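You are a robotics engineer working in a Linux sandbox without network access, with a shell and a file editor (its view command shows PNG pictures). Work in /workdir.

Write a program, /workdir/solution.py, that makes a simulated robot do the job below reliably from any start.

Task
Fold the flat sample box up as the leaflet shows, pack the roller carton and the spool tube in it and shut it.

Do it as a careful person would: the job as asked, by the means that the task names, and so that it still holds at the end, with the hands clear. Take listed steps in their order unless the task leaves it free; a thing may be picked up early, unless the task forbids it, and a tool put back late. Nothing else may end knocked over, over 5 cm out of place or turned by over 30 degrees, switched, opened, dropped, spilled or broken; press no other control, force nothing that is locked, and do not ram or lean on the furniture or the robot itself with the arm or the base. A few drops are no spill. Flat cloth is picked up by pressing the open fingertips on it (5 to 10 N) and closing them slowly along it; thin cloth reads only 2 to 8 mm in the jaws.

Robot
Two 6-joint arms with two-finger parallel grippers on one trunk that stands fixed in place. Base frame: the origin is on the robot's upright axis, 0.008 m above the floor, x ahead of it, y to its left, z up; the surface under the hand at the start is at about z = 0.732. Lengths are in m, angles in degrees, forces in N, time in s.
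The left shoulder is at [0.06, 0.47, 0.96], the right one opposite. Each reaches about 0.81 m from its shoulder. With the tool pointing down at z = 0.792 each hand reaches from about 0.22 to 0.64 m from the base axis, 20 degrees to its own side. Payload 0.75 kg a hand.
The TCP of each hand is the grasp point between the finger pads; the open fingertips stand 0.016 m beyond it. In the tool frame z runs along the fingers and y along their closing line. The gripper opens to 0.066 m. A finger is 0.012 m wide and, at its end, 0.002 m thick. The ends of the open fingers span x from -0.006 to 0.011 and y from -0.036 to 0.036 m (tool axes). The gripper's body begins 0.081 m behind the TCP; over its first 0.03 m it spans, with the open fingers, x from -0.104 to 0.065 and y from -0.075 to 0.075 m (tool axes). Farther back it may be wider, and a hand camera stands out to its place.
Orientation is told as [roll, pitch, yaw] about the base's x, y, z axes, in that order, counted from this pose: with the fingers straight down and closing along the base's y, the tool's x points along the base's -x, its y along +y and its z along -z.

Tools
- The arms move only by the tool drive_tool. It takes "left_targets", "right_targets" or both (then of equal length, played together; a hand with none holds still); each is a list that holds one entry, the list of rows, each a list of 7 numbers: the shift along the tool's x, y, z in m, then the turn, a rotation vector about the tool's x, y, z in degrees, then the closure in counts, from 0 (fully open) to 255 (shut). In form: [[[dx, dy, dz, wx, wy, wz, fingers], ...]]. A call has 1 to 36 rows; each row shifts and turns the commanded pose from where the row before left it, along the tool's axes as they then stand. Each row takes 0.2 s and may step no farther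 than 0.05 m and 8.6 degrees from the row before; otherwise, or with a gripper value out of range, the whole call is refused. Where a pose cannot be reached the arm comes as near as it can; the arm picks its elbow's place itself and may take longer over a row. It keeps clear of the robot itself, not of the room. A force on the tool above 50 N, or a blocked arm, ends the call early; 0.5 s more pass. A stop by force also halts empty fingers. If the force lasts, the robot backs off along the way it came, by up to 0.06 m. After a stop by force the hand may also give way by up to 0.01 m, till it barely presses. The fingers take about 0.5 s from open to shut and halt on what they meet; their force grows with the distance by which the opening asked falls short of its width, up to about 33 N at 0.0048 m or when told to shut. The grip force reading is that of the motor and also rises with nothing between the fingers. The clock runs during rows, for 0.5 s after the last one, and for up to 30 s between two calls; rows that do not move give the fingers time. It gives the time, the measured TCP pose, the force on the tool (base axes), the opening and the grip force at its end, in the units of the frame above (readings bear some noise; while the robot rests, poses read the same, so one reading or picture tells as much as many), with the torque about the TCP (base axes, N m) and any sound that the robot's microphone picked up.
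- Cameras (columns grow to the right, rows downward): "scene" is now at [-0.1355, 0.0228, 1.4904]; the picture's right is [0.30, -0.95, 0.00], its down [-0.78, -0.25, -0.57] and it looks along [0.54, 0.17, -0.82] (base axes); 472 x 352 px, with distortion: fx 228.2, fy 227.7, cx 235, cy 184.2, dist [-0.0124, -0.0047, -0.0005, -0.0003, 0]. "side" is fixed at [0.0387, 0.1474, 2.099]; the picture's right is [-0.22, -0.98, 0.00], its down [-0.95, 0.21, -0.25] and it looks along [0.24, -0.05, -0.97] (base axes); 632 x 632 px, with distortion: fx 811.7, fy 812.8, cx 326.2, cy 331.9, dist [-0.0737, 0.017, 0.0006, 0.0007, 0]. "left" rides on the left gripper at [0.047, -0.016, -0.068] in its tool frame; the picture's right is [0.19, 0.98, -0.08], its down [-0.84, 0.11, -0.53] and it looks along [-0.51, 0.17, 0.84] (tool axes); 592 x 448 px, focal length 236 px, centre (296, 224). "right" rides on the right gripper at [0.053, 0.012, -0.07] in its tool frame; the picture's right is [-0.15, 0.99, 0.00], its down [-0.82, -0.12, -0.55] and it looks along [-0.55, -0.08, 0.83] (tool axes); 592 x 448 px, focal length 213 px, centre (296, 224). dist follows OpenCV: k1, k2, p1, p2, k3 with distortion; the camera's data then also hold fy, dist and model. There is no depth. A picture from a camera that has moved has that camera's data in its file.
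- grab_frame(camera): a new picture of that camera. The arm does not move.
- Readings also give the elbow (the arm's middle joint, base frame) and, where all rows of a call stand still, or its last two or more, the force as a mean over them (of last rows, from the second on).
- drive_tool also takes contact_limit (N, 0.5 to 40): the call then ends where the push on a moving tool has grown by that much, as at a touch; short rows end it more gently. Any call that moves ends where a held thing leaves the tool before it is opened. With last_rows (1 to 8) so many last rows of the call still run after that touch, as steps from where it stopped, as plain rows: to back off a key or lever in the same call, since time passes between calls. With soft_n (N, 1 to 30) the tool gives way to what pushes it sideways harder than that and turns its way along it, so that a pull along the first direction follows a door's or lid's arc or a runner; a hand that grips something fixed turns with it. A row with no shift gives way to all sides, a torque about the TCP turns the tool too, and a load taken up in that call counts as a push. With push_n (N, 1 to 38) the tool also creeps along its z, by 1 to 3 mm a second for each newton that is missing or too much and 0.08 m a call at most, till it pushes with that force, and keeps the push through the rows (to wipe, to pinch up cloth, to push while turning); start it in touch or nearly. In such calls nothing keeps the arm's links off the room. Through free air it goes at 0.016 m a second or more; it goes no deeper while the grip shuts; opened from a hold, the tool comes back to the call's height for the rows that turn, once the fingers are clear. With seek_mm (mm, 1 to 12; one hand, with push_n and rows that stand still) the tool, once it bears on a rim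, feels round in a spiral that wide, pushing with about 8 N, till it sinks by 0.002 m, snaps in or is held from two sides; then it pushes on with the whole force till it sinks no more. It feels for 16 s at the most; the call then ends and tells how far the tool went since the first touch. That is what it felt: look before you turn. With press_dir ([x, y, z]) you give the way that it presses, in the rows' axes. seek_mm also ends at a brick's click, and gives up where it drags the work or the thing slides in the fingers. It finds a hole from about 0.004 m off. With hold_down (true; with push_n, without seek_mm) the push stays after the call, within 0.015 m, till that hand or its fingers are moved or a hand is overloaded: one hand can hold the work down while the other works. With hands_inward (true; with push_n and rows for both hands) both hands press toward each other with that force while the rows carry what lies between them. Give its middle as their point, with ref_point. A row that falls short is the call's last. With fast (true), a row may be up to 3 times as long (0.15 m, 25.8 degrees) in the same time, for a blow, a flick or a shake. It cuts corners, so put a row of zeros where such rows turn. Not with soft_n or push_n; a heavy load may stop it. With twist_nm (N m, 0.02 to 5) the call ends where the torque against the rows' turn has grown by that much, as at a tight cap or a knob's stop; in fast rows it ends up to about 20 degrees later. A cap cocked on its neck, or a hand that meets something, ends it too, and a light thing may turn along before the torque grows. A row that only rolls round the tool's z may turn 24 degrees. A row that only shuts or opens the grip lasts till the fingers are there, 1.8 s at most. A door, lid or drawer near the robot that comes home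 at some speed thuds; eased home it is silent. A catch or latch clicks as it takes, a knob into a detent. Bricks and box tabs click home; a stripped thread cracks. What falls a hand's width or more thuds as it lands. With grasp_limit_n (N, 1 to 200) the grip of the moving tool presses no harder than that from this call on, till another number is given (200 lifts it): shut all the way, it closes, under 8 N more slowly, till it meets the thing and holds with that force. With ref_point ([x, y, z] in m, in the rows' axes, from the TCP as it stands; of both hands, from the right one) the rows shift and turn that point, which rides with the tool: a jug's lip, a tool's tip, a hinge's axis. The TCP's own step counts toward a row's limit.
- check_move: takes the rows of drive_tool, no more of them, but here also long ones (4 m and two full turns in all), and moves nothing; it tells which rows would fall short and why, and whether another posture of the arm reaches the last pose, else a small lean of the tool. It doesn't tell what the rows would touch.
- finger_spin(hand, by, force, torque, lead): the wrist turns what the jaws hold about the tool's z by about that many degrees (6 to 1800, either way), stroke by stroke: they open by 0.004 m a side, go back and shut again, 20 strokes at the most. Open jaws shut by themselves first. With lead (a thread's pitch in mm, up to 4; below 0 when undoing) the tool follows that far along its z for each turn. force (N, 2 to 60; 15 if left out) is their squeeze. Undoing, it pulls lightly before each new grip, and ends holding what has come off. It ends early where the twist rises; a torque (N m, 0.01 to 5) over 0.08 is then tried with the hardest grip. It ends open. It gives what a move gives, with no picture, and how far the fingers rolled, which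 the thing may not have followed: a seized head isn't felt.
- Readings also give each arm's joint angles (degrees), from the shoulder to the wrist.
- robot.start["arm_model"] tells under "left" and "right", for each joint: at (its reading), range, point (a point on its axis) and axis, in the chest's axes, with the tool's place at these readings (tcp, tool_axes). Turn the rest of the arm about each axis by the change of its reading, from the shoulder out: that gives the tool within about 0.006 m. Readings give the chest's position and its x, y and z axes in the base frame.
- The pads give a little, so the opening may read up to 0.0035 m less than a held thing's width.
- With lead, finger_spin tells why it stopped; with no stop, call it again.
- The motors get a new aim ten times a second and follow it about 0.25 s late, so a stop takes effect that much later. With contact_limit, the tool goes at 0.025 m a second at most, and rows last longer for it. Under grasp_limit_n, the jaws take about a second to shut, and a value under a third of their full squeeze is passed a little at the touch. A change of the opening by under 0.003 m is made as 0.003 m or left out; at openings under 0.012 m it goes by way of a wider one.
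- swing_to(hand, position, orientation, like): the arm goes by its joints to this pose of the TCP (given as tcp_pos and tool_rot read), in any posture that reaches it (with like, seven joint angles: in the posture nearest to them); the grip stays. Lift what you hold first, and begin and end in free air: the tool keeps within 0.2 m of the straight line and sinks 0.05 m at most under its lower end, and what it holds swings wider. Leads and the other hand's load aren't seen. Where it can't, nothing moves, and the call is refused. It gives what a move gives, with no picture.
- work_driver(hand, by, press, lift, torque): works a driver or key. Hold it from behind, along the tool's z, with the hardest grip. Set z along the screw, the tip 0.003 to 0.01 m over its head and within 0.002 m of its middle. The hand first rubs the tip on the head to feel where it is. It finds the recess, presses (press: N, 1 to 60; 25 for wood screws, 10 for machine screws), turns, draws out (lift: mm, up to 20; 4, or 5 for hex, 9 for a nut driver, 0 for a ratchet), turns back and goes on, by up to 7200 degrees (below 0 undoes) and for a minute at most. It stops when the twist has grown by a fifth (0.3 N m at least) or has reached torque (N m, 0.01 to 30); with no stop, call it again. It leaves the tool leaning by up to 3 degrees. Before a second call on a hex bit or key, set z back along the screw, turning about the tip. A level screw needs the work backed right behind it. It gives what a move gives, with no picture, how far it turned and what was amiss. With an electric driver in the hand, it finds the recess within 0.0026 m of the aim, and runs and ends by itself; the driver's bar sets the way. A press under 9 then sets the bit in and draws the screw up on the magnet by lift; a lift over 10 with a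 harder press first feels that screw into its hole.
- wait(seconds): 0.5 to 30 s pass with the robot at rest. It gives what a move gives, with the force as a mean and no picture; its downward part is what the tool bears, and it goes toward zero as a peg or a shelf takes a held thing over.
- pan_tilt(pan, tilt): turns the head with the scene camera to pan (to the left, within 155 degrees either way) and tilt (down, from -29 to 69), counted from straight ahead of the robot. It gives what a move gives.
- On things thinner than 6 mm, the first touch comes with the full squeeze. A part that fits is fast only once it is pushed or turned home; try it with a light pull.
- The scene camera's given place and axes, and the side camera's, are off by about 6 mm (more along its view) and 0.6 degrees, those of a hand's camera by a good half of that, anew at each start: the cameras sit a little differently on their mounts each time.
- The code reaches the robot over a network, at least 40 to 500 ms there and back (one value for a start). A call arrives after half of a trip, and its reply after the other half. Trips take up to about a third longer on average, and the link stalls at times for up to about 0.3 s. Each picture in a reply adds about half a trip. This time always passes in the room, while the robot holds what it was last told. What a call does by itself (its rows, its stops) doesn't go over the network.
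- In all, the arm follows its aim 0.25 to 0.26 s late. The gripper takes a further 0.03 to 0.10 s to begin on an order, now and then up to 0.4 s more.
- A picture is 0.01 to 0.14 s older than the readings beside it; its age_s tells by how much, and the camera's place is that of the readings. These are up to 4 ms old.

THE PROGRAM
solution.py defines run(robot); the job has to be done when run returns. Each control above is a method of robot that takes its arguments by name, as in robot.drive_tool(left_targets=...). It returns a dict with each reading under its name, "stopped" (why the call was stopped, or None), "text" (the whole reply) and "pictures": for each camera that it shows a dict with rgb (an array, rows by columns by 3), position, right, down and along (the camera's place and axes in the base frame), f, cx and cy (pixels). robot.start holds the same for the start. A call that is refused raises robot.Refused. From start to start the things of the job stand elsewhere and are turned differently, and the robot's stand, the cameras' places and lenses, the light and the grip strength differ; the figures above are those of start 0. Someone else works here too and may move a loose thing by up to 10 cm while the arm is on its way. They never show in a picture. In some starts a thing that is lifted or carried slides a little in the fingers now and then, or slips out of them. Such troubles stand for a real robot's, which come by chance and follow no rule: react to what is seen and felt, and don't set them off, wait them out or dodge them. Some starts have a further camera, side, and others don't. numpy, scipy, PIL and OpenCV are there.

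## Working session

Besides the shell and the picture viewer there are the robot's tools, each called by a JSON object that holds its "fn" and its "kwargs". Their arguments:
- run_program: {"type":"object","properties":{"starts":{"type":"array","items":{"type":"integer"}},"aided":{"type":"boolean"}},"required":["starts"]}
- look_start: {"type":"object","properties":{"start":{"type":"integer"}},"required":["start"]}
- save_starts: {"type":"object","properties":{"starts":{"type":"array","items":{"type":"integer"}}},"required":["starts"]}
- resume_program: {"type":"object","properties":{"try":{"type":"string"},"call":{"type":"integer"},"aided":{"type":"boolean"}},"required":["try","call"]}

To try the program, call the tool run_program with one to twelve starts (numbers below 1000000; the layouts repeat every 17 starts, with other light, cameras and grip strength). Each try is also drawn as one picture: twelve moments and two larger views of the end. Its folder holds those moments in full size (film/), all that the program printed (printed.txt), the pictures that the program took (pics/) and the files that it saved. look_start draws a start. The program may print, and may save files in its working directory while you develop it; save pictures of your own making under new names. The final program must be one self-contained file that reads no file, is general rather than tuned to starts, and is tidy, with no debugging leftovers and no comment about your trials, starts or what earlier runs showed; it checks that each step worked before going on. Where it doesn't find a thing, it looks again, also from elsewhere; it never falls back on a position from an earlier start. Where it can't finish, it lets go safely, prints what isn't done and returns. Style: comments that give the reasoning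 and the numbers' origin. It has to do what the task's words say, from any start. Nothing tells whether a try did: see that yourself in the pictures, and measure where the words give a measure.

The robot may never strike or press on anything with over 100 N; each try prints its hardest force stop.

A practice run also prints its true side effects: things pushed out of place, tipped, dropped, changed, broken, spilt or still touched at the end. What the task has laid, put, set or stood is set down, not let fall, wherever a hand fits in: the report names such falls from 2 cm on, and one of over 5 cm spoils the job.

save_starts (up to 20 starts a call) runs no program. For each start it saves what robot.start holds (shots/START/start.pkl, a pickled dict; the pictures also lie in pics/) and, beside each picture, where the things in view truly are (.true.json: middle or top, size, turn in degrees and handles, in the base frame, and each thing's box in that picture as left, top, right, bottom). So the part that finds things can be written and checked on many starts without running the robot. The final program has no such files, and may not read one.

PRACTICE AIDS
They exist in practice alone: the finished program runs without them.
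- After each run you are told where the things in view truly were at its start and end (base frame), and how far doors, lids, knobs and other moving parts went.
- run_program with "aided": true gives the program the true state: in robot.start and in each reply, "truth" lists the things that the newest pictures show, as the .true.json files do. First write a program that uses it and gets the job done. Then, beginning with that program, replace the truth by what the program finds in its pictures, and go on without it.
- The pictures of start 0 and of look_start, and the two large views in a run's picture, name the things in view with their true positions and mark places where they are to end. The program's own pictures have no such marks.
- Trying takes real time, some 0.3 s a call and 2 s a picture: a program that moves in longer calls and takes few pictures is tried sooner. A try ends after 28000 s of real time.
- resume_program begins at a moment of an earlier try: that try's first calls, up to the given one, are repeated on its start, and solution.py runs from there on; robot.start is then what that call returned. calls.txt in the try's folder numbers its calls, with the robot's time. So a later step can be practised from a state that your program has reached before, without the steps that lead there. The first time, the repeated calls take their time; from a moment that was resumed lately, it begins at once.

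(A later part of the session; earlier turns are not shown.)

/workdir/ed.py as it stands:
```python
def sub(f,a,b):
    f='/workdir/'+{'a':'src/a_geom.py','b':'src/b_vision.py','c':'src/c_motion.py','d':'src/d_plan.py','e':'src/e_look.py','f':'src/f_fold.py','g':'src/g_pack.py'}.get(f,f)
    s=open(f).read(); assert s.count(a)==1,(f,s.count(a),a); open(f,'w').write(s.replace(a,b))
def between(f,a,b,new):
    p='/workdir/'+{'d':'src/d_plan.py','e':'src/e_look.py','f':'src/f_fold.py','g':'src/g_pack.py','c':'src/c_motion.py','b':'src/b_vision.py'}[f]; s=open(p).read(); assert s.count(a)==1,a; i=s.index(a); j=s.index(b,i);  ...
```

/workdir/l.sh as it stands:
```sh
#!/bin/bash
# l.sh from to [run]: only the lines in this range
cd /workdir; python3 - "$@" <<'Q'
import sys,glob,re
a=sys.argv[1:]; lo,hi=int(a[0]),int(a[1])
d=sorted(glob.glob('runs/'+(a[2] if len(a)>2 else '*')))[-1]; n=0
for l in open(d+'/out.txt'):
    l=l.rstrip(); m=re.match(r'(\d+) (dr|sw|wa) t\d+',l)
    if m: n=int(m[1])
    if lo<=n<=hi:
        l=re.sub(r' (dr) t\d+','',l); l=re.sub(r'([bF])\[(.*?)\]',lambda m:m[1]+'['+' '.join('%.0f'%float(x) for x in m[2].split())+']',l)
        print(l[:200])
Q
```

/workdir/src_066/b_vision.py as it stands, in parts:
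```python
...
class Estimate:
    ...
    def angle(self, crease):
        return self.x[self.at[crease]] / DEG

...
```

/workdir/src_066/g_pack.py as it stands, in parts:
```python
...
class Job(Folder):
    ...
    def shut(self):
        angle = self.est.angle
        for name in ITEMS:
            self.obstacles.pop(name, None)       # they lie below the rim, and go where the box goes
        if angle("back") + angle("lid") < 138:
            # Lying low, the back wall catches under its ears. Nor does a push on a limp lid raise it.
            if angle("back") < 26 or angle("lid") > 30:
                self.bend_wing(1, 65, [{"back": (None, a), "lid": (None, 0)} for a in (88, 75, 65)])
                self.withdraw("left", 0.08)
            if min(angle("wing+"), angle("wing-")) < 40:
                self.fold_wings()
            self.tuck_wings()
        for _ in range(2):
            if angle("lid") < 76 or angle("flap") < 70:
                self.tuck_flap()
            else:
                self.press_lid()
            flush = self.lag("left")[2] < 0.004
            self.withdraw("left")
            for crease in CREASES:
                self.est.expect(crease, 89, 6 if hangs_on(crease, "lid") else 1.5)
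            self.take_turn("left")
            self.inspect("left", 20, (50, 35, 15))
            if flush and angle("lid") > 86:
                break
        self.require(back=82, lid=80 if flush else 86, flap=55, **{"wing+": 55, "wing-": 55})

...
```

View /workdir/v/a.png

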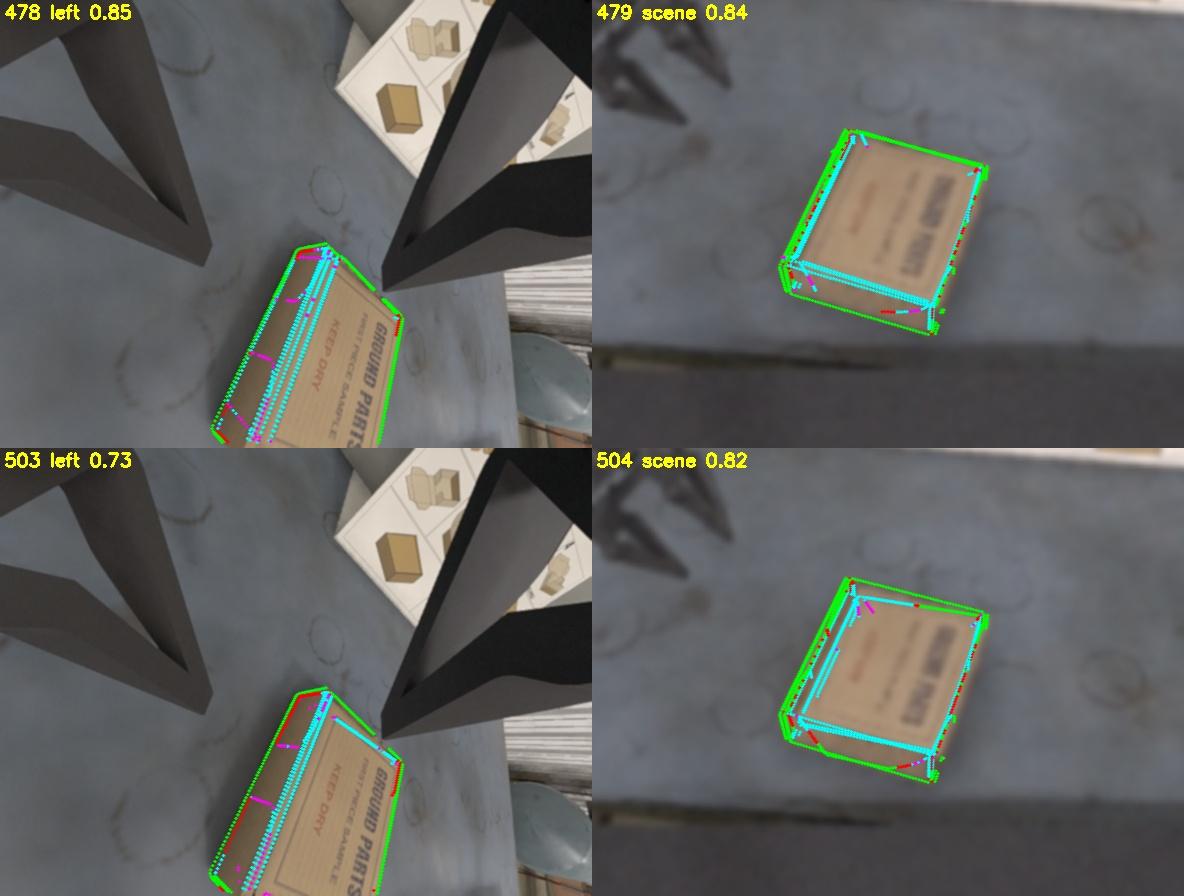

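```bash
cd /workdir && cat > e1.py <<'EOF'
from ed import *
sub('g', '''            if angle("lid") < 76 or angle("flap") < 70:
''', '''            # Once the lid is down, a flap or a wing that is not inside can only stick out nearly flat.
            if angle("lid") < 76 or angle("flap") < (70 if angle("lid") < 82 else 35):
''')
sub('g', 'flap=55, **{"wing+": 55, "wing-": 55})', 'flap=35, **{"wing+": 35, "wing-": 35})')
EOF
python3 e1.py; grep -h -B1 "MISHAP.*carry" runs/0[4-6]*/out.txt | grep "LEFT\|not in the" | cut -c1-120; echo; grep -h "MISHAP" runs/05[6-9]*/out.txt runs/06*/out.txt | sed 's/MISHAP [0-9]* //; s/row [0-9]*//' | cut -c1-170 | sort | uniq -c | sort -rn | head -40; ls -d runs/05[6-9]* runs/06* | wc -l
```

```text
25 dr t50 L b[78.4 234.5 35.5] e[-0.3 -0.1 -7.0] F[0.2 0.7 0.5] w1.3 LEFT 4    
404 dr t946 R b[-14.4 -39.9 46.4] e[-1.1 1.8 -28.8] F[0.6 2.0 0.5] w4.2 LEFT 4    
25 dr t49 L b[-222.0 256.5 36.7] e[-1.5 -0.6 0.2] F[-0.4 -0.4 -3.0] w13.8 LEFT 5    
MISHAP 36 the roller carton is not in the fingers @ make_room>set_aside>carry
MISHAP 50 the roller carton is not in the fingers @ make_room>set_aside>carry
37 dr t88 L b[155.2 232.4 35.2] e[-0.0 0.2 -1.3] F[-0.0 0.7 -2.2] w37.4 LEFT 5    
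30 dr t64 L b[44.1 397.4 43.0] e[14.6 -65.5 -0.5] F[-1.1 -0.5 -0.3] w0.0 LEFT 11   
46 dr t98 L b[58.1 421.3 38.6] e[8.5 -32.8 -2.1] F[-0.9 0.2 -0.8] w0.0 LEFT 6    
376 dr t920 R b[181.4 22.2 74.4] e[1.4 2.7 3.7] F[-0.1 0.3 -0.1] w15.3 LEFT 8    
57 dr t136 R b[139.0 124.0 38.7] e[-3.1 -2.5 -2.5] F[-1.8 -0.2 0.7] w17.7 LEFT 6  box [417 -190 741] -1 t0  
26 dr t56 L b[-9.6 325.7 37.0] e[-122.6 -107.6 0.5] F[-1.1 1.6 1.6] w12.1 LEFT 12   
461 dr t1088 L b[-42.9 172.8 69.2] e[-46.2 211.8 -1.4] F[-1.9 1.7 1.3] w5.4 LEFT 12   
455 dr t1178 L b[46.0 330.8 60.7] e[-1.1 0.2 -7.8] F[-0.5 0.3 -2.8] w32.2 LEFT 7    
423 dr t1105 L b[183.1 246.0 69.8] e[-1.0 1.9 -0.9] F[0.2 0.6 -2.0] w4.8 LEFT 7    

      7 there is no room to carry the roller carton @ pack>fetch>set_aside>carry>choose
      6 the box is not where it was @ shut>tuck_wings>look
      4 the box is not where it was @ shut>tuck_flap>look
      3 there is no room to carry the roller carton @ fetch>set_aside>carry>choose
      3 the box is not where it was @ fold_wings>bend_wing>bend>look
      3 stopped in  (right hand): the force on the tool passed its limit at 52 N (the readings are from after the stop); the commanded pose is now the me @ second_side>raise_side
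      3 stopped in  (right hand): the arm was blocked; the commanded pose is now the measured one @ pack>carry>move>drive
      3 stopped in  (left hand): the held thing left the tool; the commanded pose is now the measured one @ pack>carry>move>drive
      2 there is no room to take a side @ second_side>raise_side>take_side>choose
      2 the fingers have missed a side @ raise_back>take_side
      1 there is no room to carry the roller carton @ make_room>fetch>set_aside>carry>choose
      1 the front stays at 20 degrees @ lock_front>roll_front>require
      1 the flap stays at 54 degrees @ shut>require
      1 the fingers have missed the card @ shut>bend_wing>bend>pinch
      1 the fingers have missed a side @ first_side>raise_side>take_side
      1 stopped in  (right hand): the held thing left the tool; the commanded pose is now the measured one @ fetch>set_aside>carry>move>drive
      1 stopped in  (right hand): the force on the tool passed its limit at 50 N (the readings are from after the stop); the commanded pose is now the m @ second_side>raise_side>
      1 stopped in  (left hand): the held thing left the tool; the commanded pose is now the measured one @ make_room>set_aside>carry>move>drive
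      1 a side does not stay up @ first_side>raise_side
      1  (row 35: the arm would meet the robot's body; short by 0.004 m and 4.0 degrees) @ fold_wings>bend_wing>bend>travel>drive
55
```

```bash
cd /workdir && wc src/*.py && cat src/g_pack.py
```

```text
   249   1391   9803 src/a_geom.py
   366   2530  18984 src/b_vision.py
   172   1085   8514 src/c_motion.py
   173   1021   8620 src/d_plan.py
   378   2690  21577 src/e_look.py
   577   4487  35111 src/f_fold.py
   378   2541  21768 src/g_pack.py
  2293  15745 124377 total


# ---------------------------------------------------------------- packing and shutting

def outside(frames, panel, x, y):
    """A point (mm, as on the flat blank) of a panel's outer face, and the way out from it."""
    R, t = frames[panel]
    return t + R @ [x * MM, y * MM, -CARD / 2], -R[:, 2]


def spanning(first, second, flip, roll):
    """The pose with one fingertip on each of two faces. The fingers point as far down as they
    can, and are then rolled about the line between their tips."""
    closing = unit(second[0] - first[0])
    along = rot(roll * DEG * closing) @ unit(closing * closing[2] - EZ)
    # A finger's end is 10 mm wide, so one corner touches before its middle does.
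    a, b = (p + n * 5 * MM * abs(n @ np.cross(closing, along)) for p, n in (first, second))
    closing = unit(b - a)
    axes = aimed(along - closing * (along @ closing), flip * closing)
    return Pose((a + b) / 2 - 3.4 * MM * axes[:, 0], axes, np.linalg.norm(b - a))


class Job(Folder):

    def carry(self, name, goals, costs, height, lift, offsets=(0,)):
        """Takes an item across its width and sets it down at the best of these places. Taken at
        an offset (mm) from its middle, it turns in the fingers till one end drags."""
        width = ITEMS[name][1]

        def pose(flip, lean, tilt, along, place, level, opening=min(width + 0.024, OPEN)):
            above = 6 + 5 * abs(math.sin(lean * DEG)) + opening / MM / 3 * abs(math.sin(tilt * DEG))
            return on_panel((rz(place[2]), np.array([*place[:2], level])), (along, 0, above),
                            rx(tilt * DEG) @ ry(lean * DEG) @ aimed(-EZ, flip * EY), opening)

        def path(hand, grip, goal):
            """At full stretch the shoulder's motor cannot lift. So the item is drawn in as it
            rises, which takes 0.023 off that load with each cm."""
            place, level = self.items[name]
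            first = pose(*grip, place, level)
            load = abs(weight_torques(hand, inverse(hand, first.tip, first.axes))[1])
            drawn = place + unit((SHOULDER[hand] - first.tip) * [1, 1, 0]) * max(load - 1.67, 0) / 2.3
            way = np.linspace(drawn, planned + wrap(goal - planned), 5)
            return [first, pose(*grip, drawn, level + 0.025), *(pose(*grip, at, self.bench() + lift) for at in way),
                    pose(*grip, goal, height, width + 0.01)]

        def awkward(flip, lean, tilt, along):
            return abs(lean) / 200 + abs(tilt) / 12 + abs(along) / 50
        for _ in range(4):
            frames, planned = self.est.frames(), self.items[name][0]
            grips = {h: sorted((self.risk(h, [(pose(*g, *self.items[name]), frames)], (name, "bottom"), (), 2.5) + awkward(*g), g)
                               for g in itertools.product(FLIPS, (0, -15, 15, -30, 30, -37, 37, -45, 45), (0, -10, 10), offsets))
                     for h in HANDS}
            ways = [(h, g, k, turn) for h in HANDS for cost, g in grips[h][:20] if cost < 2.5
                    for k in range(len(goals)) for turn in (0, math.pi)]
            hand, grip, k, turn = self.choose(
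                "carry the " + name, ways, lambda h, g, k, turn: [(p, frames) for p in path(h, g, goals[k] + [0, 0, turn])],
                (name, "bottom"), dislike=lambda _, g, k, turn: awkward(*g) + costs[k], limit=3.5)
            self.take_turn(hand)
            self.travel(hand, pose(*grip, *self.items[name]).back(0.09))
            if self.still_there(name, hand, planned):
                self.move(0.06, rest=2, **{hand: pose(*grip, *self.items[name]).but(0.028 * EZ)})
                if self.still_there(name, hand, planned):
                    break
        else:
            raise Stuck("the " + name + " is not where it was")
        first, *rest = path(hand, grip, goals[k] + [0, 0, turn])
        self.move(0.04, rest=1, **{hand: [first.but(0.024 * EZ), first]})
        # Light card, so a light grip: 8 N carries it with a wide margin.
        self.move(0.05, rest=8, grasp_limit_n=8, **{hand: first.but(opening=SHUT)})
        try:
            for leg, speed in ((rest[:2], 0.05), (rest[2:-1], 0.1), (rest[-1:], 0.05)):
                if abs(self.est.opening[hand] - width) > 0.007:
                    raise Stuck("the " + name + " is not in the fingers")
                self.move(speed, rest=1, go_on=0, **{hand: [p.but(opening=SHUT) for p in leg]})
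        finally:
            self.put_item(name, np.array([*self.tip(hand)[:2], goals[k][2]]))
        self.withdraw(hand, lift + 0.01, width + 0.01)

    def still_there(self, name, hand, planned):
        """Looks at an item from above; if it has gone, seeks it. Where one of its ends is out
        of view, its place along itself stays as it was."""
        before = self.items[name][0]
        shown = self.find_item(name, self.view(hand))
        if not shown:
            self.park(hand)
            self.locate(name)
            return False
        place = self.items[name][0]
        place[2] = planned[2] + wrap(2 * (place[2] - planned[2])) / 2
        along = rz(place[2])[:, 0]
        if shown < 0.8 and abs((place - before) @ along) < 0.025:
            place -= (place - before) @ along * along
        self.put_item(name, place)
        return (abs(place - planned) < [0.02, 0.02, 15 * DEG]).all()

    def set_aside(self, name, zone):
        """Puts an item on a free spot of the bench, outside this outline and in easy reach."""
        edge, place = rim(item_corners(name)[[0, 2, 6, 4]], 6, 0)[0], self.items[name][0]
        spots = np.mgrid[0.26:0.7:0.02, -0.1:0.6:0.02, 0:math.pi:30 * DEG].reshape(3, -1).T
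        points = np.array([placed(edge, spot, self.bench()) for spot in spots])
        second, = set(ITEMS) - {name}
        reach = np.linalg.norm(spots[:, :2] - SHOULDER["left"][:2], axis=1)
        room = np.min([clearance(zone, points), clearance(placed(item_corners(second), *self.items[second]), points),
                       -self.off_bench(points).max(1), points[..., 0].min(1) - 0.2, reach - 0.2,
                       [from_solid(self.obstacles["leaflet"], p).min() - 0.04 for p in points]], 0)
        cost = 10 * np.maximum(0.05 - room, 0) + np.linalg.norm(spots[:, :2] - place[:2], axis=1) + 3 * np.maximum(reach - 0.54, 0)
        some = np.argsort(cost)[np.r_[:16, 16:256:8]]
        self.carry(name, spots[some], 5 * (cost[some] - cost.min()), self.bench(), 0.032, (0, -22, 22))
        self.locate(name)

    def fetch(self, name):
        """An item that is only just in reach cannot be taken far; it is first brought nearer."""
        try:
            self.set_aside(name, card_points(self.est.frames()))
        except Cramped:
            self.drag(name)

    def drag(self, name):
        """Beyond the reach of a grip, an item is drawn nearer with the fingertips on its top."""
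        def pose(hand, flip, lean, end, drawn=0):
            point = placed(ITEMS[name] * [0.32 * end, 0, 1], *self.items[name])
            outward = rz(math.atan2(*(point - SHOULDER[hand])[1::-1]))
            return on_panel((outward, point), (-drawn, 0, 3), ry((drawn / 3 - lean) * DEG) @ aimed(-EZ, flip * EY), 0.014)
        hand, *way = self.choose("reach the " + name, itertools.product(HANDS, FLIPS, (30, 40, 50), (1, -1)),
                                 lambda *way: [(pose(*way, drawn), self.est.frames()) for drawn in (0, 70)], (name,))
        self.take_turn(hand)
        self.travel(hand, pose(hand, *way).back(0.07).but(opening=OPEN))
        if self.still_there(name, hand, self.items[name][0]):
            self.bear_down(hand, pose(hand, *way), 8)
            self.move(0.04, **{hand: pose(hand, *way, 70).but(push=press(8))})
            self.withdraw(hand)
            self.locate(name)

    def make_room(self):
        """Moves the items out of the way that the blank will take."""
        self.choose_station()
        # The hand that raises the front needs 60 mm of clear bench before the inner wall's edge.
        needed = np.r_[EDGE_POINT, brick((20, 90), (235,), (0,))]
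        zone = np.vstack([placed(EDGE_POINT, self.place(), 0)] + [placed(needed, self.station(x), 0) for x in (NEAR, FAR)])
        for name in [*ITEMS] * 2:
            if clearance(zone, placed(rim(item_corners(name)[[0, 2, 6, 4]], 6, 0)[0], *self.items[name])) < 0.015:
                try:
                    self.set_aside(name, zone)
                except Cramped:
                    self.fetch(name)

    def first_side(self):
        self.calibrate("right", [(0.32, 15, 0), (0.24, 30, 60)])
        for hand, s in (("right", 1), ("left", -1)):
            self.calibrate(hand, [(0.2, 30, 90 * s), (0.21, 45, -30 * s), (0.21, 15, 150 * s)])
        self.raise_side(2)

    def second_side(self):
        """The blank now lies where the rest is done, so the arms' errors are taken there too."""
        for hand in (self.busy, other(self.busy)):
            s = 1 if hand == "right" else -1
            self.calibrate(hand, [(0.2, 0, -30 * s), (0.2, 15, 90 * s)])
        self.raise_side(1)

    def pack(self, name, y):
        """Lays an item across the box, clear of where the wings and the flap will come down."""
        def packed():
            middle, axes = self.est.box_pose()
            corners = (placed(item_corners(name), *self.items[name]) - middle) @ axes
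            return (abs(corners[:, :2] - [0, -2 * MM]) < [0.077, 0.059]).all() and abs(corners[:, 1].mean() - y * MM) < 0.014
        for _ in range(3):
            middle, axes = self.est.box_pose()
            if not packed():
                try:
                    self.carry(name, [np.array([*(middle + y * MM * axes[:, 1])[:2], self.place()[2]])], [0], self.bench() + CARD, 0.064)
                except Cramped:
                    self.fetch(name)
            self.inspect(self.busy, 0)
            if not self.find_item(name, self.view(self.busy)):
                self.locate(name)
            if packed():
                return
        raise Stuck("the " + name + " does not lie flat in the box")

    def on_wing(self, s, flip, roll, back, lid, wing, squeeze=0):
        """One fingertip on the lid and the other on a wing, near its free edge."""
        frames = self.shape(back=back, lid=lid, **{"wing+": wing, "wing-": wing})
        pose = spanning(outside(frames, "lid", s * (56 - wing / 4), -222),
                        outside(frames, "wing+" if s > 0 else "wing-", s * 111, -222), flip, s * roll)
        return pose.but(push=frames["bottom"][0] @ [-s * squeeze, 0, 0] + 2.5 * frames["lid"][0][:, 2]), frames

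    def tuck_wings(self):
        """The wings pass inside the sides only while both are pushed past square, and that has
        to be done while the lid is still steep. The hands' pushes cancel, so the box stays put."""
        goal = self.station(MIDWAY, -18)
        self.bring(goal, 6)
        _, hold, goal = self.take_side(["side-"], ["left"], goal, places=(20,), back=86, lid=36)
        self.slide("left", goal)
        self.move(0.05, left=hold(90).but(push=press(15)))

        # The wings meet the sides once the lid has leant over by 44 degrees. At much less than 35,
        # the finger's push would be too level, and would shove the box once that is let go.
        upright = 90 - 0.4 * max(self.est.angle("lid"), 0)        # a soft lid leaves the back wall behind
        leant, slack = 125 - upright, KEEPS * WING_BEND - 15

        def rise(flip, last_roll):
            back, lid = self.est.angle("back"), self.est.angle("lid")
            stages = np.linspace((back, lid), (upright, leant), 6)
            return [self.on_wing(1, flip, np.interp(b + l, (45, 85, 108), (72, 58, last_roll)), b, l, slack) for b, l in stages]
        # Back wall, lid, wings, and the push on the wings.
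        squeeze = [(upright, leant, slack), (upright, leant - 1, 73, 1), (upright, leant - 3, 88, 3), (upright, leant - 3, 101, 5),
                   (upright, leant + 8, 101, 5), (88, 52, 101, 5), (89, 58, 101, 5)]
        touched = ("lid", "wing+", "wing-")
        _, *far = self.choose("raise the lid", itertools.product(["right"], FLIPS, (45, 55, 35)),
                              lambda _, *way: rise(*way) + [self.on_wing(1, *way, 90, 62, 100)], touched,
                              dislike=lambda _, flip, roll: abs(roll - 50) / 100)
        self.travel("right", rise(*far)[0][0].back(0.025), touched)
        self.look(*HANDS)
        path = [pose for pose, _ in rise(*far)]
        for crease, angle in (("back", upright - 2), ("lid", leant + 2), ("back ear+", 89), ("back ear-", 89)):
            self.est.expect(crease, angle, 6)
        self.move(0.05, right=path)
        self.withdraw("left", 0.07, 0.024)
        _, *near = self.choose("reach the near wing", itertools.product(["left"], FLIPS, (5, -5, 15)),
                               lambda _, *way: [self.on_wing(-1, *way, *s) for s in squeeze[::3]],
                               touched, self.on_wing(1, *far, *squeeze[3])[:1])
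        self.travel("left", self.on_wing(-1, *near, *squeeze[0])[0].back(0.04), touched)
        self.look(*HANDS, doubt=5)

        def together(*stages):
            self.move(0.03, rest=1, right=[self.on_wing(1, *far, *s)[0] for s in stages],
                      left=[self.on_wing(-1, *near, *s)[0] for s in stages])
        together(*squeeze)
        # Wings that sit on the sides hold the hands up, or else spread and slip out from under them.
        left, right = (self.lag(hand) @ self.est.box_pose()[1] for hand in HANDS)
        if min(left[2], right[2]) > 0.007 or left[0] - right[0] > 0.016:
            for crease, angle in (("back", 48), ("lid", 30), ("wing+", 40), ("wing-", 40)):
                self.est.expect(crease, angle, 10)
            raise Stuck("a wing sits on a side")
        together((90, 63, 98, 5), (90, 63, 70))
        for crease, angle in (("back", 89), ("wing+", 87), ("wing-", 87), ("back ear+", 90), ("back ear-", 90)):
            self.est.expect(crease, angle, 3)
        # On a smooth bench the sloping lid drives the box forward, by up to 30 mm, and stays higher.
        self.est.x[self.est.at["place"][:2]] += 0.01 * self.est.box_pose()[1][:2, 1]
        self.est.expect("lid", 61, 6)
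        self.withdraw("left")

    def on_lid(self, flip, roll, lid, newtons):
        """The second finger comes down on the front wall, so the lid ends flush with that."""
        frames = self.shape(back=90, lid=lid)
        return spanning(outside(frames, "lid", 0, -235), outside(frames, "lid", 0, -268), flip, roll).but(push=press(newtons))

    def tuck_flap(self):
        """One finger lowers the lid while the other holds the flap past square. The right hand
        takes that push from behind the back wall."""
        def shape(lid, flap):
            return self.shape(back=90, lid=lid, flap=flap)

        def on_flap(flip, roll, lid, flap, squeeze=0, depth=26):
            frames = shape(lid, flap)
            pose = spanning(outside(frames, "lid", 0, -215), outside(frames, "flap", 0, -260.3 - depth), flip, roll)
            return pose.but(push=frames["bottom"][0] @ [0, -squeeze, -3 - 3 * (lid > 70)])

        def behind(flip, roll, newtons=0):
            frames = self.shape(back=90)
            return spanning(outside(frames, "back", -28, -108), outside(frames, "back", 28, -108),
                            flip, roll).but(push=newtons * frames["bottom"][0][:, 1])
        lid = self.est.angle("lid")
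        _, *way = self.choose("tuck the flap in", itertools.product(["left"], FLIPS, (0, -15, 15, -30, 30)),
                              lambda _, *way: [(on_flap(*way, *s), shape(*s)) for s in ((lid, 50), (77, 103))], NAMES,
                              [self.aim("right")], lambda _, flip, roll: abs(roll) / 200)
        self.travel("left", on_flap(*way, lid, 50).but(0.04 * EZ))
        self.look("scene", "left", doubt=12)
        self.require(back=72, lid=50)
        lid = max(self.est.angle("lid") + self.est.angle("back") - 90, 62)
        self.move(0.04, left=[on_flap(*way, lid, 50).but(up * EZ) for up in (0.035, 0)])
        self.withdraw("right")
        _, *prop = self.choose("back the box", itertools.product(["right"], FLIPS, (50, 40, 60)),
                               lambda _, *prop: [(behind(*prop), self.shape(back=90))], NAMES, [self.aim("left")])
        self.travel("right", behind(*prop).back(0.03))
        self.look("scene", *HANDS, doubt=6)
        self.move(0.04, right=behind(*prop))
        stages = [(lid, 80, 4), (lid + 1, 103, 7), (70, 103, 7), (77, 101, 7)]
        self.move(0.03, left=[on_flap(*way, *s) for s in stages], right=[behind(*prop, s[2] + 3) for s in stages])
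        self.move(0.03, left=[on_flap(*way, 79, 70, 0, 12), on_flap(*way, 80, 0, 0, 12)], right=behind(*prop, 2))
        self.move(0.03, rest=25, left=[self.on_lid(*way, *s) for s in ((82, 4), (86, 6), (90, 8), (90, 16))],
                  right=[behind(*prop, newtons) for newtons in (2, 2, 3, 7)])
        self.withdraw("right")

    def press_lid(self):
        lid = min(self.est.angle("lid"), 84)
        _, *way = self.choose("press the lid", itertools.product(["left"], FLIPS, (0, -15, 15)),
                              lambda _, *way: [(self.on_lid(*way, lid, 0), self.shape())], NAMES)
        self.travel("left", self.on_lid(*way, lid, 0).but(0.03 * EZ))
        self.look("left")
        self.move(0.03, rest=25, left=[self.on_lid(*way, *s) for s in ((lid, 4), (90, 8), (90, 20))])

    def shut(self):
        angle = self.est.angle
        for name in ITEMS:
            self.obstacles.pop(name, None)       # they lie below the rim, and go where the box goes
        if angle("back") + angle("lid") < 138:
            # Lying low, the back wall catches under its ears. Nor does a push on a limp lid raise it.
            if angle("back") < 26 or angle("lid") > 30:
                self.bend_wing(1, 65, [{"back": (None, a), "lid": (None, 0)} for a in (88, 75, 65)])
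                self.withdraw("left", 0.08)
            if min(angle("wing+"), angle("wing-")) < 40:
                self.fold_wings()
            self.tuck_wings()
        for _ in range(2):
            # Once the lid is down, a flap or a wing that is not inside can only stick out nearly flat.
            if angle("lid") < 76 or angle("flap") < (70 if angle("lid") < 82 else 35):
                self.tuck_flap()
            else:
                self.press_lid()
            flush = self.lag("left")[2] < 0.004
            self.withdraw("left")
            for crease in CREASES:
                self.est.expect(crease, 89, 6 if hangs_on(crease, "lid") else 1.5)
            self.take_turn("left")
            self.inspect("left", 20, (50, 35, 15))
            if flush and angle("lid") > 86:
                break
        self.require(back=82, lid=80 if flush else 86, flap=35, **{"wing+": 35, "wing-": 35})

    def let_go(self):
        """Sets down an item that is in the fingers, frees both hands and draws them back."""
        for hand in HANDS:
            pose = Pose(*self.est.hand_pose(hand), self.aim(hand).opening)
            if np.linalg.norm(pose.tip - PARKED[hand].tip) < 0.03:
                continue
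            if pose.opening == SHUT and self.est.opening[hand] > 0.016 and any(
                    np.linalg.norm(pose.tip[:2] - place[:2]) < 0.02 for place, _ in self.items.values()):
                with contextlib.suppress(Stuck):
                    self.move(0.03, contact_limit=8, **{hand: pose.but((self.bench() + 0.009 - pose.tip[2]) * EZ)})
            with contextlib.suppress(Stuck):
                self.withdraw(hand, 0.07, min(self.est.opening[hand] + 0.024, OPEN))
            self.swing(hand, self.aim(hand).but(max(self.bench() + 0.16 - self.aim(hand).tip[2], 0.02) * EZ))
            self.swing(hand, PARKED[hand])
        for crease in CREASES:
            if self.est.angle(crease) > 5:
                self.est.expect(crease, self.est.angle(crease), 8)

    def steps(self):
        return [("find the things on the bench", self.survey),
                ("clear the room that the blank needs", self.make_room),
                ("fold up the first side", self.first_side),
                ("fold up the second side", self.second_side),
                ("fold in the back ears", lambda: self.fold_ears("back")),
                ("fold in the front ears", lambda: self.fold_ears("front")),
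                ("fold up the front wall", self.raise_front),
                ("roll the front wall over into its slots", self.lock_front),
                ("fold up the back wall", self.raise_back),
                ("fold in the wings and the flap", self.fold_wings),
                ("pack the roller carton", lambda: self.pack("roller carton", 14)),
                ("pack the spool tube", lambda: self.pack("spool tube", -39)),
                ("shut the lid", self.shut)]

    def attempt(self, step, tries=6):
        """Does a step. After a mishap it lets go, looks at how things stand and tries again.
        Gives the last mishap if the step is still not done."""
        mishap = None
        for _ in range(tries):
            try:
                if mishap and self.bench_edges is not None:
                    self.inspect(self.busy)
                return step()
            except (Stuck, self.robot.Refused) as why:
                mishap = str(why)
                with contextlib.suppress(self.robot.Refused):
                    self.let_go()
        return mishap


def run(robot):
    job = Job(robot)
    steps = job.steps()
    for number, (_, step) in enumerate(steps):
        if mishap := job.attempt(step):
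            print(f"Stopped: {mishap}. Not done: {'; '.join(name for name, _ in steps[number:])}.")
            return
    job.let_go()
    print("The box is folded, packed and shut.")
```

```bash
cd /workdir && cat dev/full.py dev/e1.py mk.sh m.sh && cat dev/dbg.py
```

```text
Dev.allowed = 4
Dev.allowed = 2
_steps = Job.steps
def steps(self):
    s = _steps(self); s[2] = ('fetch', lambda: [self.fetch('roller carton') for _ in range(3)] and None); return s[:3]
Job.steps = steps
#!/bin/bash
cd /workdir; cat src/*.py dev/dbg.py dev/$1.py > solution.py; python3 -m py_compile solution.py
n() { /workdir/l.sh "$@" | grep -v "^   fit" | cut -c1-230; }; n "$@"


def overlay(est, pic, text='', scale=1):
    im = np.clip(255 * (pic.rgb[..., ::-1] / 255) ** 0.75, 0, 255).astype(np.uint8).copy()
    which, agree, on_card = getattr(est, 'agreed', (np.zeros(0, int), [], []))
    uv = pic.project(est.outline(pic, est.frames(), which)[0])
    if pic.camera not in HANDS:
        c = pic.project(est.box_pose()[0] + [0, 0, .03]); r = 0.3 * pic.focal[0] / np.linalg.norm(pic.eye - est.box_pose()[0]); k = 296 / r
        im = cv2.warpAffine(im, np.array([[k, 0, 296 - k * c[0]], [0, k, 224 - k * c[1]]]), (592, 448), flags=cv2.INTER_CUBIC); uv = (uv - c) * k + [296, 224]
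    for q, a, c in zip(uv, agree, on_card):
        cv2.circle(im, tuple(np.round(q * 4).astype(int)), 4, ((255, 255, 0) if c else (0, 255, 0)) if a else ((255, 0, 255) if c else (0, 0, 255)), -1, cv2.LINE_AA, 2)
    if pic.camera in HANDS: im = im[::-1, ::-1].copy()
    cv2.putText(im, text, (4, 18), 0, 0.6, (0, 255, 255), 2)
    return im


import pickle, os, sys, traceback
class Dev:
    more = False; log = []; calls = 0; out = None; n = 0; keys = None
def say(*a):
    if Dev.out is None: Dev.out = open('out.txt', 'w')
    print(*a, file=Dev.out, flush=True)
def f1(v, k=1): return '[' + ' '.join('%.1f' % (x * k) for x in v) + ']'
SHORT = {'left side': 'side+', 'right side': 'side-', 'left front ear': 'front ear+', 'right front ear': 'front ear-', 'left back ear': 'back ear+', 'right back ear': 'back ear-', 'front wall': 'front', 'wall top': 'top', 'inner wall': 'inner', 'back wall': 'back', 'lid': 'lid', 'lid flap': 'flap', 'left lid wing': 'wing+', 'right lid wing': 'wing-'}
def true_angles(r): return {SHORT[t['name'][16:]]: t['now'] for t in r.get('truth', []) if 'now' in t}
def truth_line(r):
    b = [t for t in r.get('truth', []) if t['name'] == 'flat sample box']
    a = ' '.join('%s=%.0f' % (k.replace('ront ear', 'e').replace('ack ear', 'e'), v) for k, v in sorted(true_angles(r).items()) if abs(v) >= 1)
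    return ('box %s %.0f t%.0f ' % (f1(b[0]['centre'], 1000).replace('.0', ''), (b[0]['yaw'] + 360) % 360 - 180, b[0]['tilt']) if b else '') + a
def short(k): return k.replace('ront ear', 'e').replace('ack ear', 'e')
_call = Rig.call
def dev_call(self, tool, **kw):
    try: r = _call(self, tool, **kw)
    except self.robot.Refused as e:
        Dev.calls += Dev.count_refused; say('REFUSED', tool, str(e)[:200]); raise
    Dev.calls += 1
    Dev.log.append((Dev.calls, tool, {h: (a.command.copy(), a.wanted.copy(), a.way.copy()) for h, a in self.arms.items()}, r, pickle.dumps(dev_pack(self)) if tool == 'grab_frame' else None))
    Dev.truth = {**Dev.truth, **true_angles(r)}
    for t in r.get('truth', []):
        if 'centre' in t: Dev.things[t['name']] = t
    if tool in ('drive_tool', 'swing_to', 'wait'):
        s = '%d %s t%.0f' % (Dev.calls, tool[:2], r['t'])
        for h in HANDS:
            if h + '_targets' in kw or kw.get('hand') == h:
                o, R = self.est.box_pose()
                s += ' %s b%s e%s F%s w%.1f' % (h[0].upper(), f1((self.tip(h) - o) @ R, 1000), f1((self.tip(h) - self.aim(h).tip) @ R, 1000), f1(r.get(h + '_mean force', r[h + '_force']) @ R), r[h + '_gripper_width'] * 1000)
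                if Dev.more: s += ' T%s g%.0f' % (f1(np.array(r[h + '_torque']) @ R, 10), r[h + '_grasp_force'])
        ex = {k: v for k, v in r.items() if v and not k.startswith(('left_', 'right_', 'left joints', 'right joints', 'chest', 'head')) and k not in ('t', 'text', 'truth', 'pictures', 'stops so far') and not k.startswith('stopped in')}
        if 'held thing' in str(ex.get('stopped')): s += ' LEFT' + ex.pop('stopped')[14:17]
        tl = truth_line(r)
        ta = {k: round(v) for k, v in true_angles(r).items()}; old = Dev.keys or ('', {}); bx = tl[:tl.find(' ', tl.find(' t') + 1)] if tl.startswith('box') else ''
        ch = ' '.join('%s=%d' % (short(k), v) for k, v in sorted(ta.items()) if abs(v - old[1].get(k, 0)) >= 3)
        num = lambda b: np.array([float(x) for x in re.findall(r'-?\d+', b)])
        if bx and old[0] and (abs(num(bx) - num(old[0])) < [3, 3, 2, 2, 2]).all(): bx = old[0]
        say(s, bx if bx != old[0] else '', ch, ex or ''); Dev.keys = (bx or old[0], {**old[1], **{k: v for k, v in ta.items() if abs(v - old[1].get(k, 0)) >= 3}})
    return r
Rig.call = dev_call; Dev.truth = {}; Dev.things = {}; Dev.count_refused = 0
_fit = Estimate.fit
def dev_fit(self, pic):
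    self.agreed = (np.zeros(0, int), [], [])
    f = _fit(self, pic)
    if Dev.calls:
        b = self.x[self.at['box']]; t = Dev.things.get('flat sample box')
        say('   fit', pic.camera, '%.2f' % f[0], f1(b[:3] - (t['centre'] if t else 0), 1000), '%.1f' % (wrap(b[5] - ((t['yaw'] - 180) * DEG if t else 0)) / DEG),
            ' '.join('%s=%.0f(%.0f)' % (short(c), self.angle(c), v) for c, v in sorted(Dev.truth.items()) if abs(self.angle(c) - v) > 4) if t else
            '| ' + ' '.join('%s=%.0f' % (short(c), self.angle(c)) for c in CREASES if abs(self.angle(c)) > 4))
        cv2.imwrite('o%03d_%s.jpg' % (pic.number, pic.camera), overlay(self, pic, '%d %s %.2f' % (pic.number, pic.camera, f[0])))
    return f
Estimate.fit = dev_fit
_picture = Rig.picture
def dev_picture(self, camera):
    pic = _picture(self, camera); pic.number = Dev.calls
    return pic
Rig.picture = dev_picture
_find_item = Surveyor.find_item
def dev_find_item(self, name, view):
    ok = _find_item(self, name, view); t = Dev.things.get(name); p = self.items.get(name, [np.zeros(3)])[0]
    say('  item', Dev.calls, name[:5], view.pic.camera, '%.2f' % ok if ok else False, f1(p[:2] - (t['centre'][:2] if t else 0), 1000), '%.0f' % (wrap(2 * (p[2] - (t['yaw'] * DEG if t else 0))) / 2 / DEG))
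    pic = view.pic; im = np.clip(255 * (pic.rgb[..., ::-1] / 255) ** 0.75, 0, 255).astype(np.uint8).copy()
    if name in self.items: cv2.polylines(im, [cv2.convexHull(np.int32(pic.project(placed(item_corners(name), *self.items[name])).clip(-3000, 3000)))], True, (0, 255, 0) if ok else (0, 0, 255))
    im = cv2.resize(im[::-1, ::-1] if pic.camera in HANDS else im, (592, 448)); cv2.putText(im, '%d %s' % (pic.number, name), (4, 18), 0, 0.6, (0, 255, 255), 2)
    cv2.imwrite('o%03d_%s.jpg' % (pic.number, pic.camera), im)
    return ok
Surveyor.find_item = dev_find_item
CLASSES = ('Arm', 'Pose', 'Estimate', 'Job')
def dev_pack(o):
    if type(o).__name__ in CLASSES: return ('@', type(o).__name__, dev_pack({k: v for k, v in o.__dict__.items() if k != 'robot'}))
    if isinstance(o, dict): return {k: dev_pack(v) for k, v in o.items()}
    if isinstance(o, list): return [dev_pack(v) for v in o]
    return o
def dev_unpack(o):
    if isinstance(o, tuple) and len(o) == 3 and isinstance(o[0], str) and o[0] == '@':
        x = object.__new__(globals()[o[1]]); x.__dict__.update(dev_unpack(o[2])); return x
    if isinstance(o, dict): return {k: dev_unpack(v) for k, v in o.items()}
    if isinstance(o, list): return [dev_unpack(v) for v in o]
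    return o
def checkpoint(rig, name):
    r = rig.call('wait', seconds=0.5)
    pickle.dump((np.array(r['left_tcp_pos'] + r['right_tcp_pos'] + [r['t'] / 1000]), Dev.calls, name, dev_pack(rig), Dev.truth, Dev.things), open('/workdir/ck/%s_%d.pkl' % (os.path.basename(os.getcwd()), Dev.calls), 'wb'))
    say('CHECKPOINT', name, os.path.basename(os.getcwd()), Dev.calls, 't%.0f' % r['t'])
def restore(robot):
    import glob
    r = robot.start
    if r['t'] == 0: return Job(robot), 0
    k = np.array(r['left_tcp_pos'] + r['right_tcp_pos'] + [r['t'] / 1000])
    best = min((pickle.load(open(f, 'rb')) for f in sorted(glob.glob('/workdir/ck/*_%s_*.pkl' % os.path.basename(os.getcwd()).split('_')[1]))[::-1]), key=lambda c: np.linalg.norm(c[0] - k))
    rig = dev_unpack(best[3]); rig.robot = robot; rig.__dict__.setdefault('locked', ()); rig.__dict__.setdefault('overbent', []); rig.__dict__.setdefault('misses', 0); best[2] > 7 and not rig.locked and rig.set_locked(); Dev.calls = best[1]; Dev.truth, Dev.things = best[4:]; say('restored', best[1], best[2], '%.4f' % np.linalg.norm(best[0] - k))
    return rig, best[2]
def snap(rig, *cams):
    for c in cams:
        pic = rig.picture(c); rig.est.agreed = (np.zeros(0, int), [], [])
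        cv2.imwrite('o%03d_%s.jpg' % (Dev.calls, c), overlay(rig.est, pic, '%d %s' % (Dev.calls, c)))
_choose = Planner.choose
def dev_choose(self, what, options, path_of, touched=(), partner=(), dislike=None, limit=2.5):
    import time; t0 = time.process_time(); options = list(options)
    try: o = _choose(self, what, options, path_of, touched, partner, dislike, limit); bad = None
    except Stuck as e: o = _choose(self, what, options, path_of, touched, partner, dislike, 1e12); bad = e
    m = {}
    for p, f in path_of(*o):
        for n, v in self.margins(o[0], p, f, touched, partner): m[n] = min(m.get(n, 99), v)
    low = ' '.join('%s=%.0f' % nv for nv in m.items() if nv[1] < 15)
    if not what.startswith(('move the', 'look from')) or min(m.values()) < 5: say('  plan', what, *(x if isinstance(x, (str, tuple, dict, type(None))) else '%g' % round(float(x), 3) for x in o), '|', low, '%.0fs' % (time.process_time() - t0))
    if bad: raise bad
    return o
Planner.choose = dev_choose
_let_go = Job.let_go
def dev_let_go(self):
    e = sys.exc_info()
    if e[1]: say('MISHAP', Dev.calls, str(e[1])[:150], '@', '>'.join(f.name for f in traceback.extract_tb(e[2])[1:] if not f.name.startswith(('dev_', '<'))))
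    Dev.mishaps += bool(e[1])
    if Dev.mishaps > Dev.allowed: raise SystemError('mishap')
    _let_go(self)
Job.let_go = dev_let_go; Dev.mishaps = 0; Dev.allowed = 99; Dev.until = 99
def run(robot):
    job, at = restore(robot)
    try:
        for number, (name, step) in list(enumerate(job.steps()))[at:Dev.until]:
            say('STEP', number, name)
            mishap = job.attempt(step)
            if mishap: say('FAILED', mishap); print('FAILED', number); return
            checkpoint(job, number + 1)
        job.let_go(); job.call('wait', seconds=30); job.call('wait', seconds=30); job.picture('scene')
        say('DONE', Dev.mishaps, ' '.join('%s=%.0f' % (c, Dev.truth.get(c, 0)) for c in ('back', 'lid', 'flap', 'wing+', 'wing-', 'top', 'inner'))); print('DONE')
    except Exception as e: say('EXC', traceback.format_exc()[-30 if isinstance(e, SystemError) else -700:]); print("EXC")
    finally: pickle.dump(Dev.log, open('log.pkl', 'wb'))
def restore_log(robot, name, call):
    """state at the picture that follows this call"""
    log = pickle.load(open('/workdir/runs/%s/log.pkl' % name, 'rb'))
    for e in log:
        if e[0] <= call:
            Dev.truth = {**Dev.truth, **true_angles(e[3])}
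            for t in e[3].get('truth', []):
                if 'centre' in t: Dev.things[t['name']] = t
    rig = dev_unpack(pickle.loads([e for e in log if e[0] == call + 1][0][4])); rig.robot = robot; Dev.calls = call
    return rig
```

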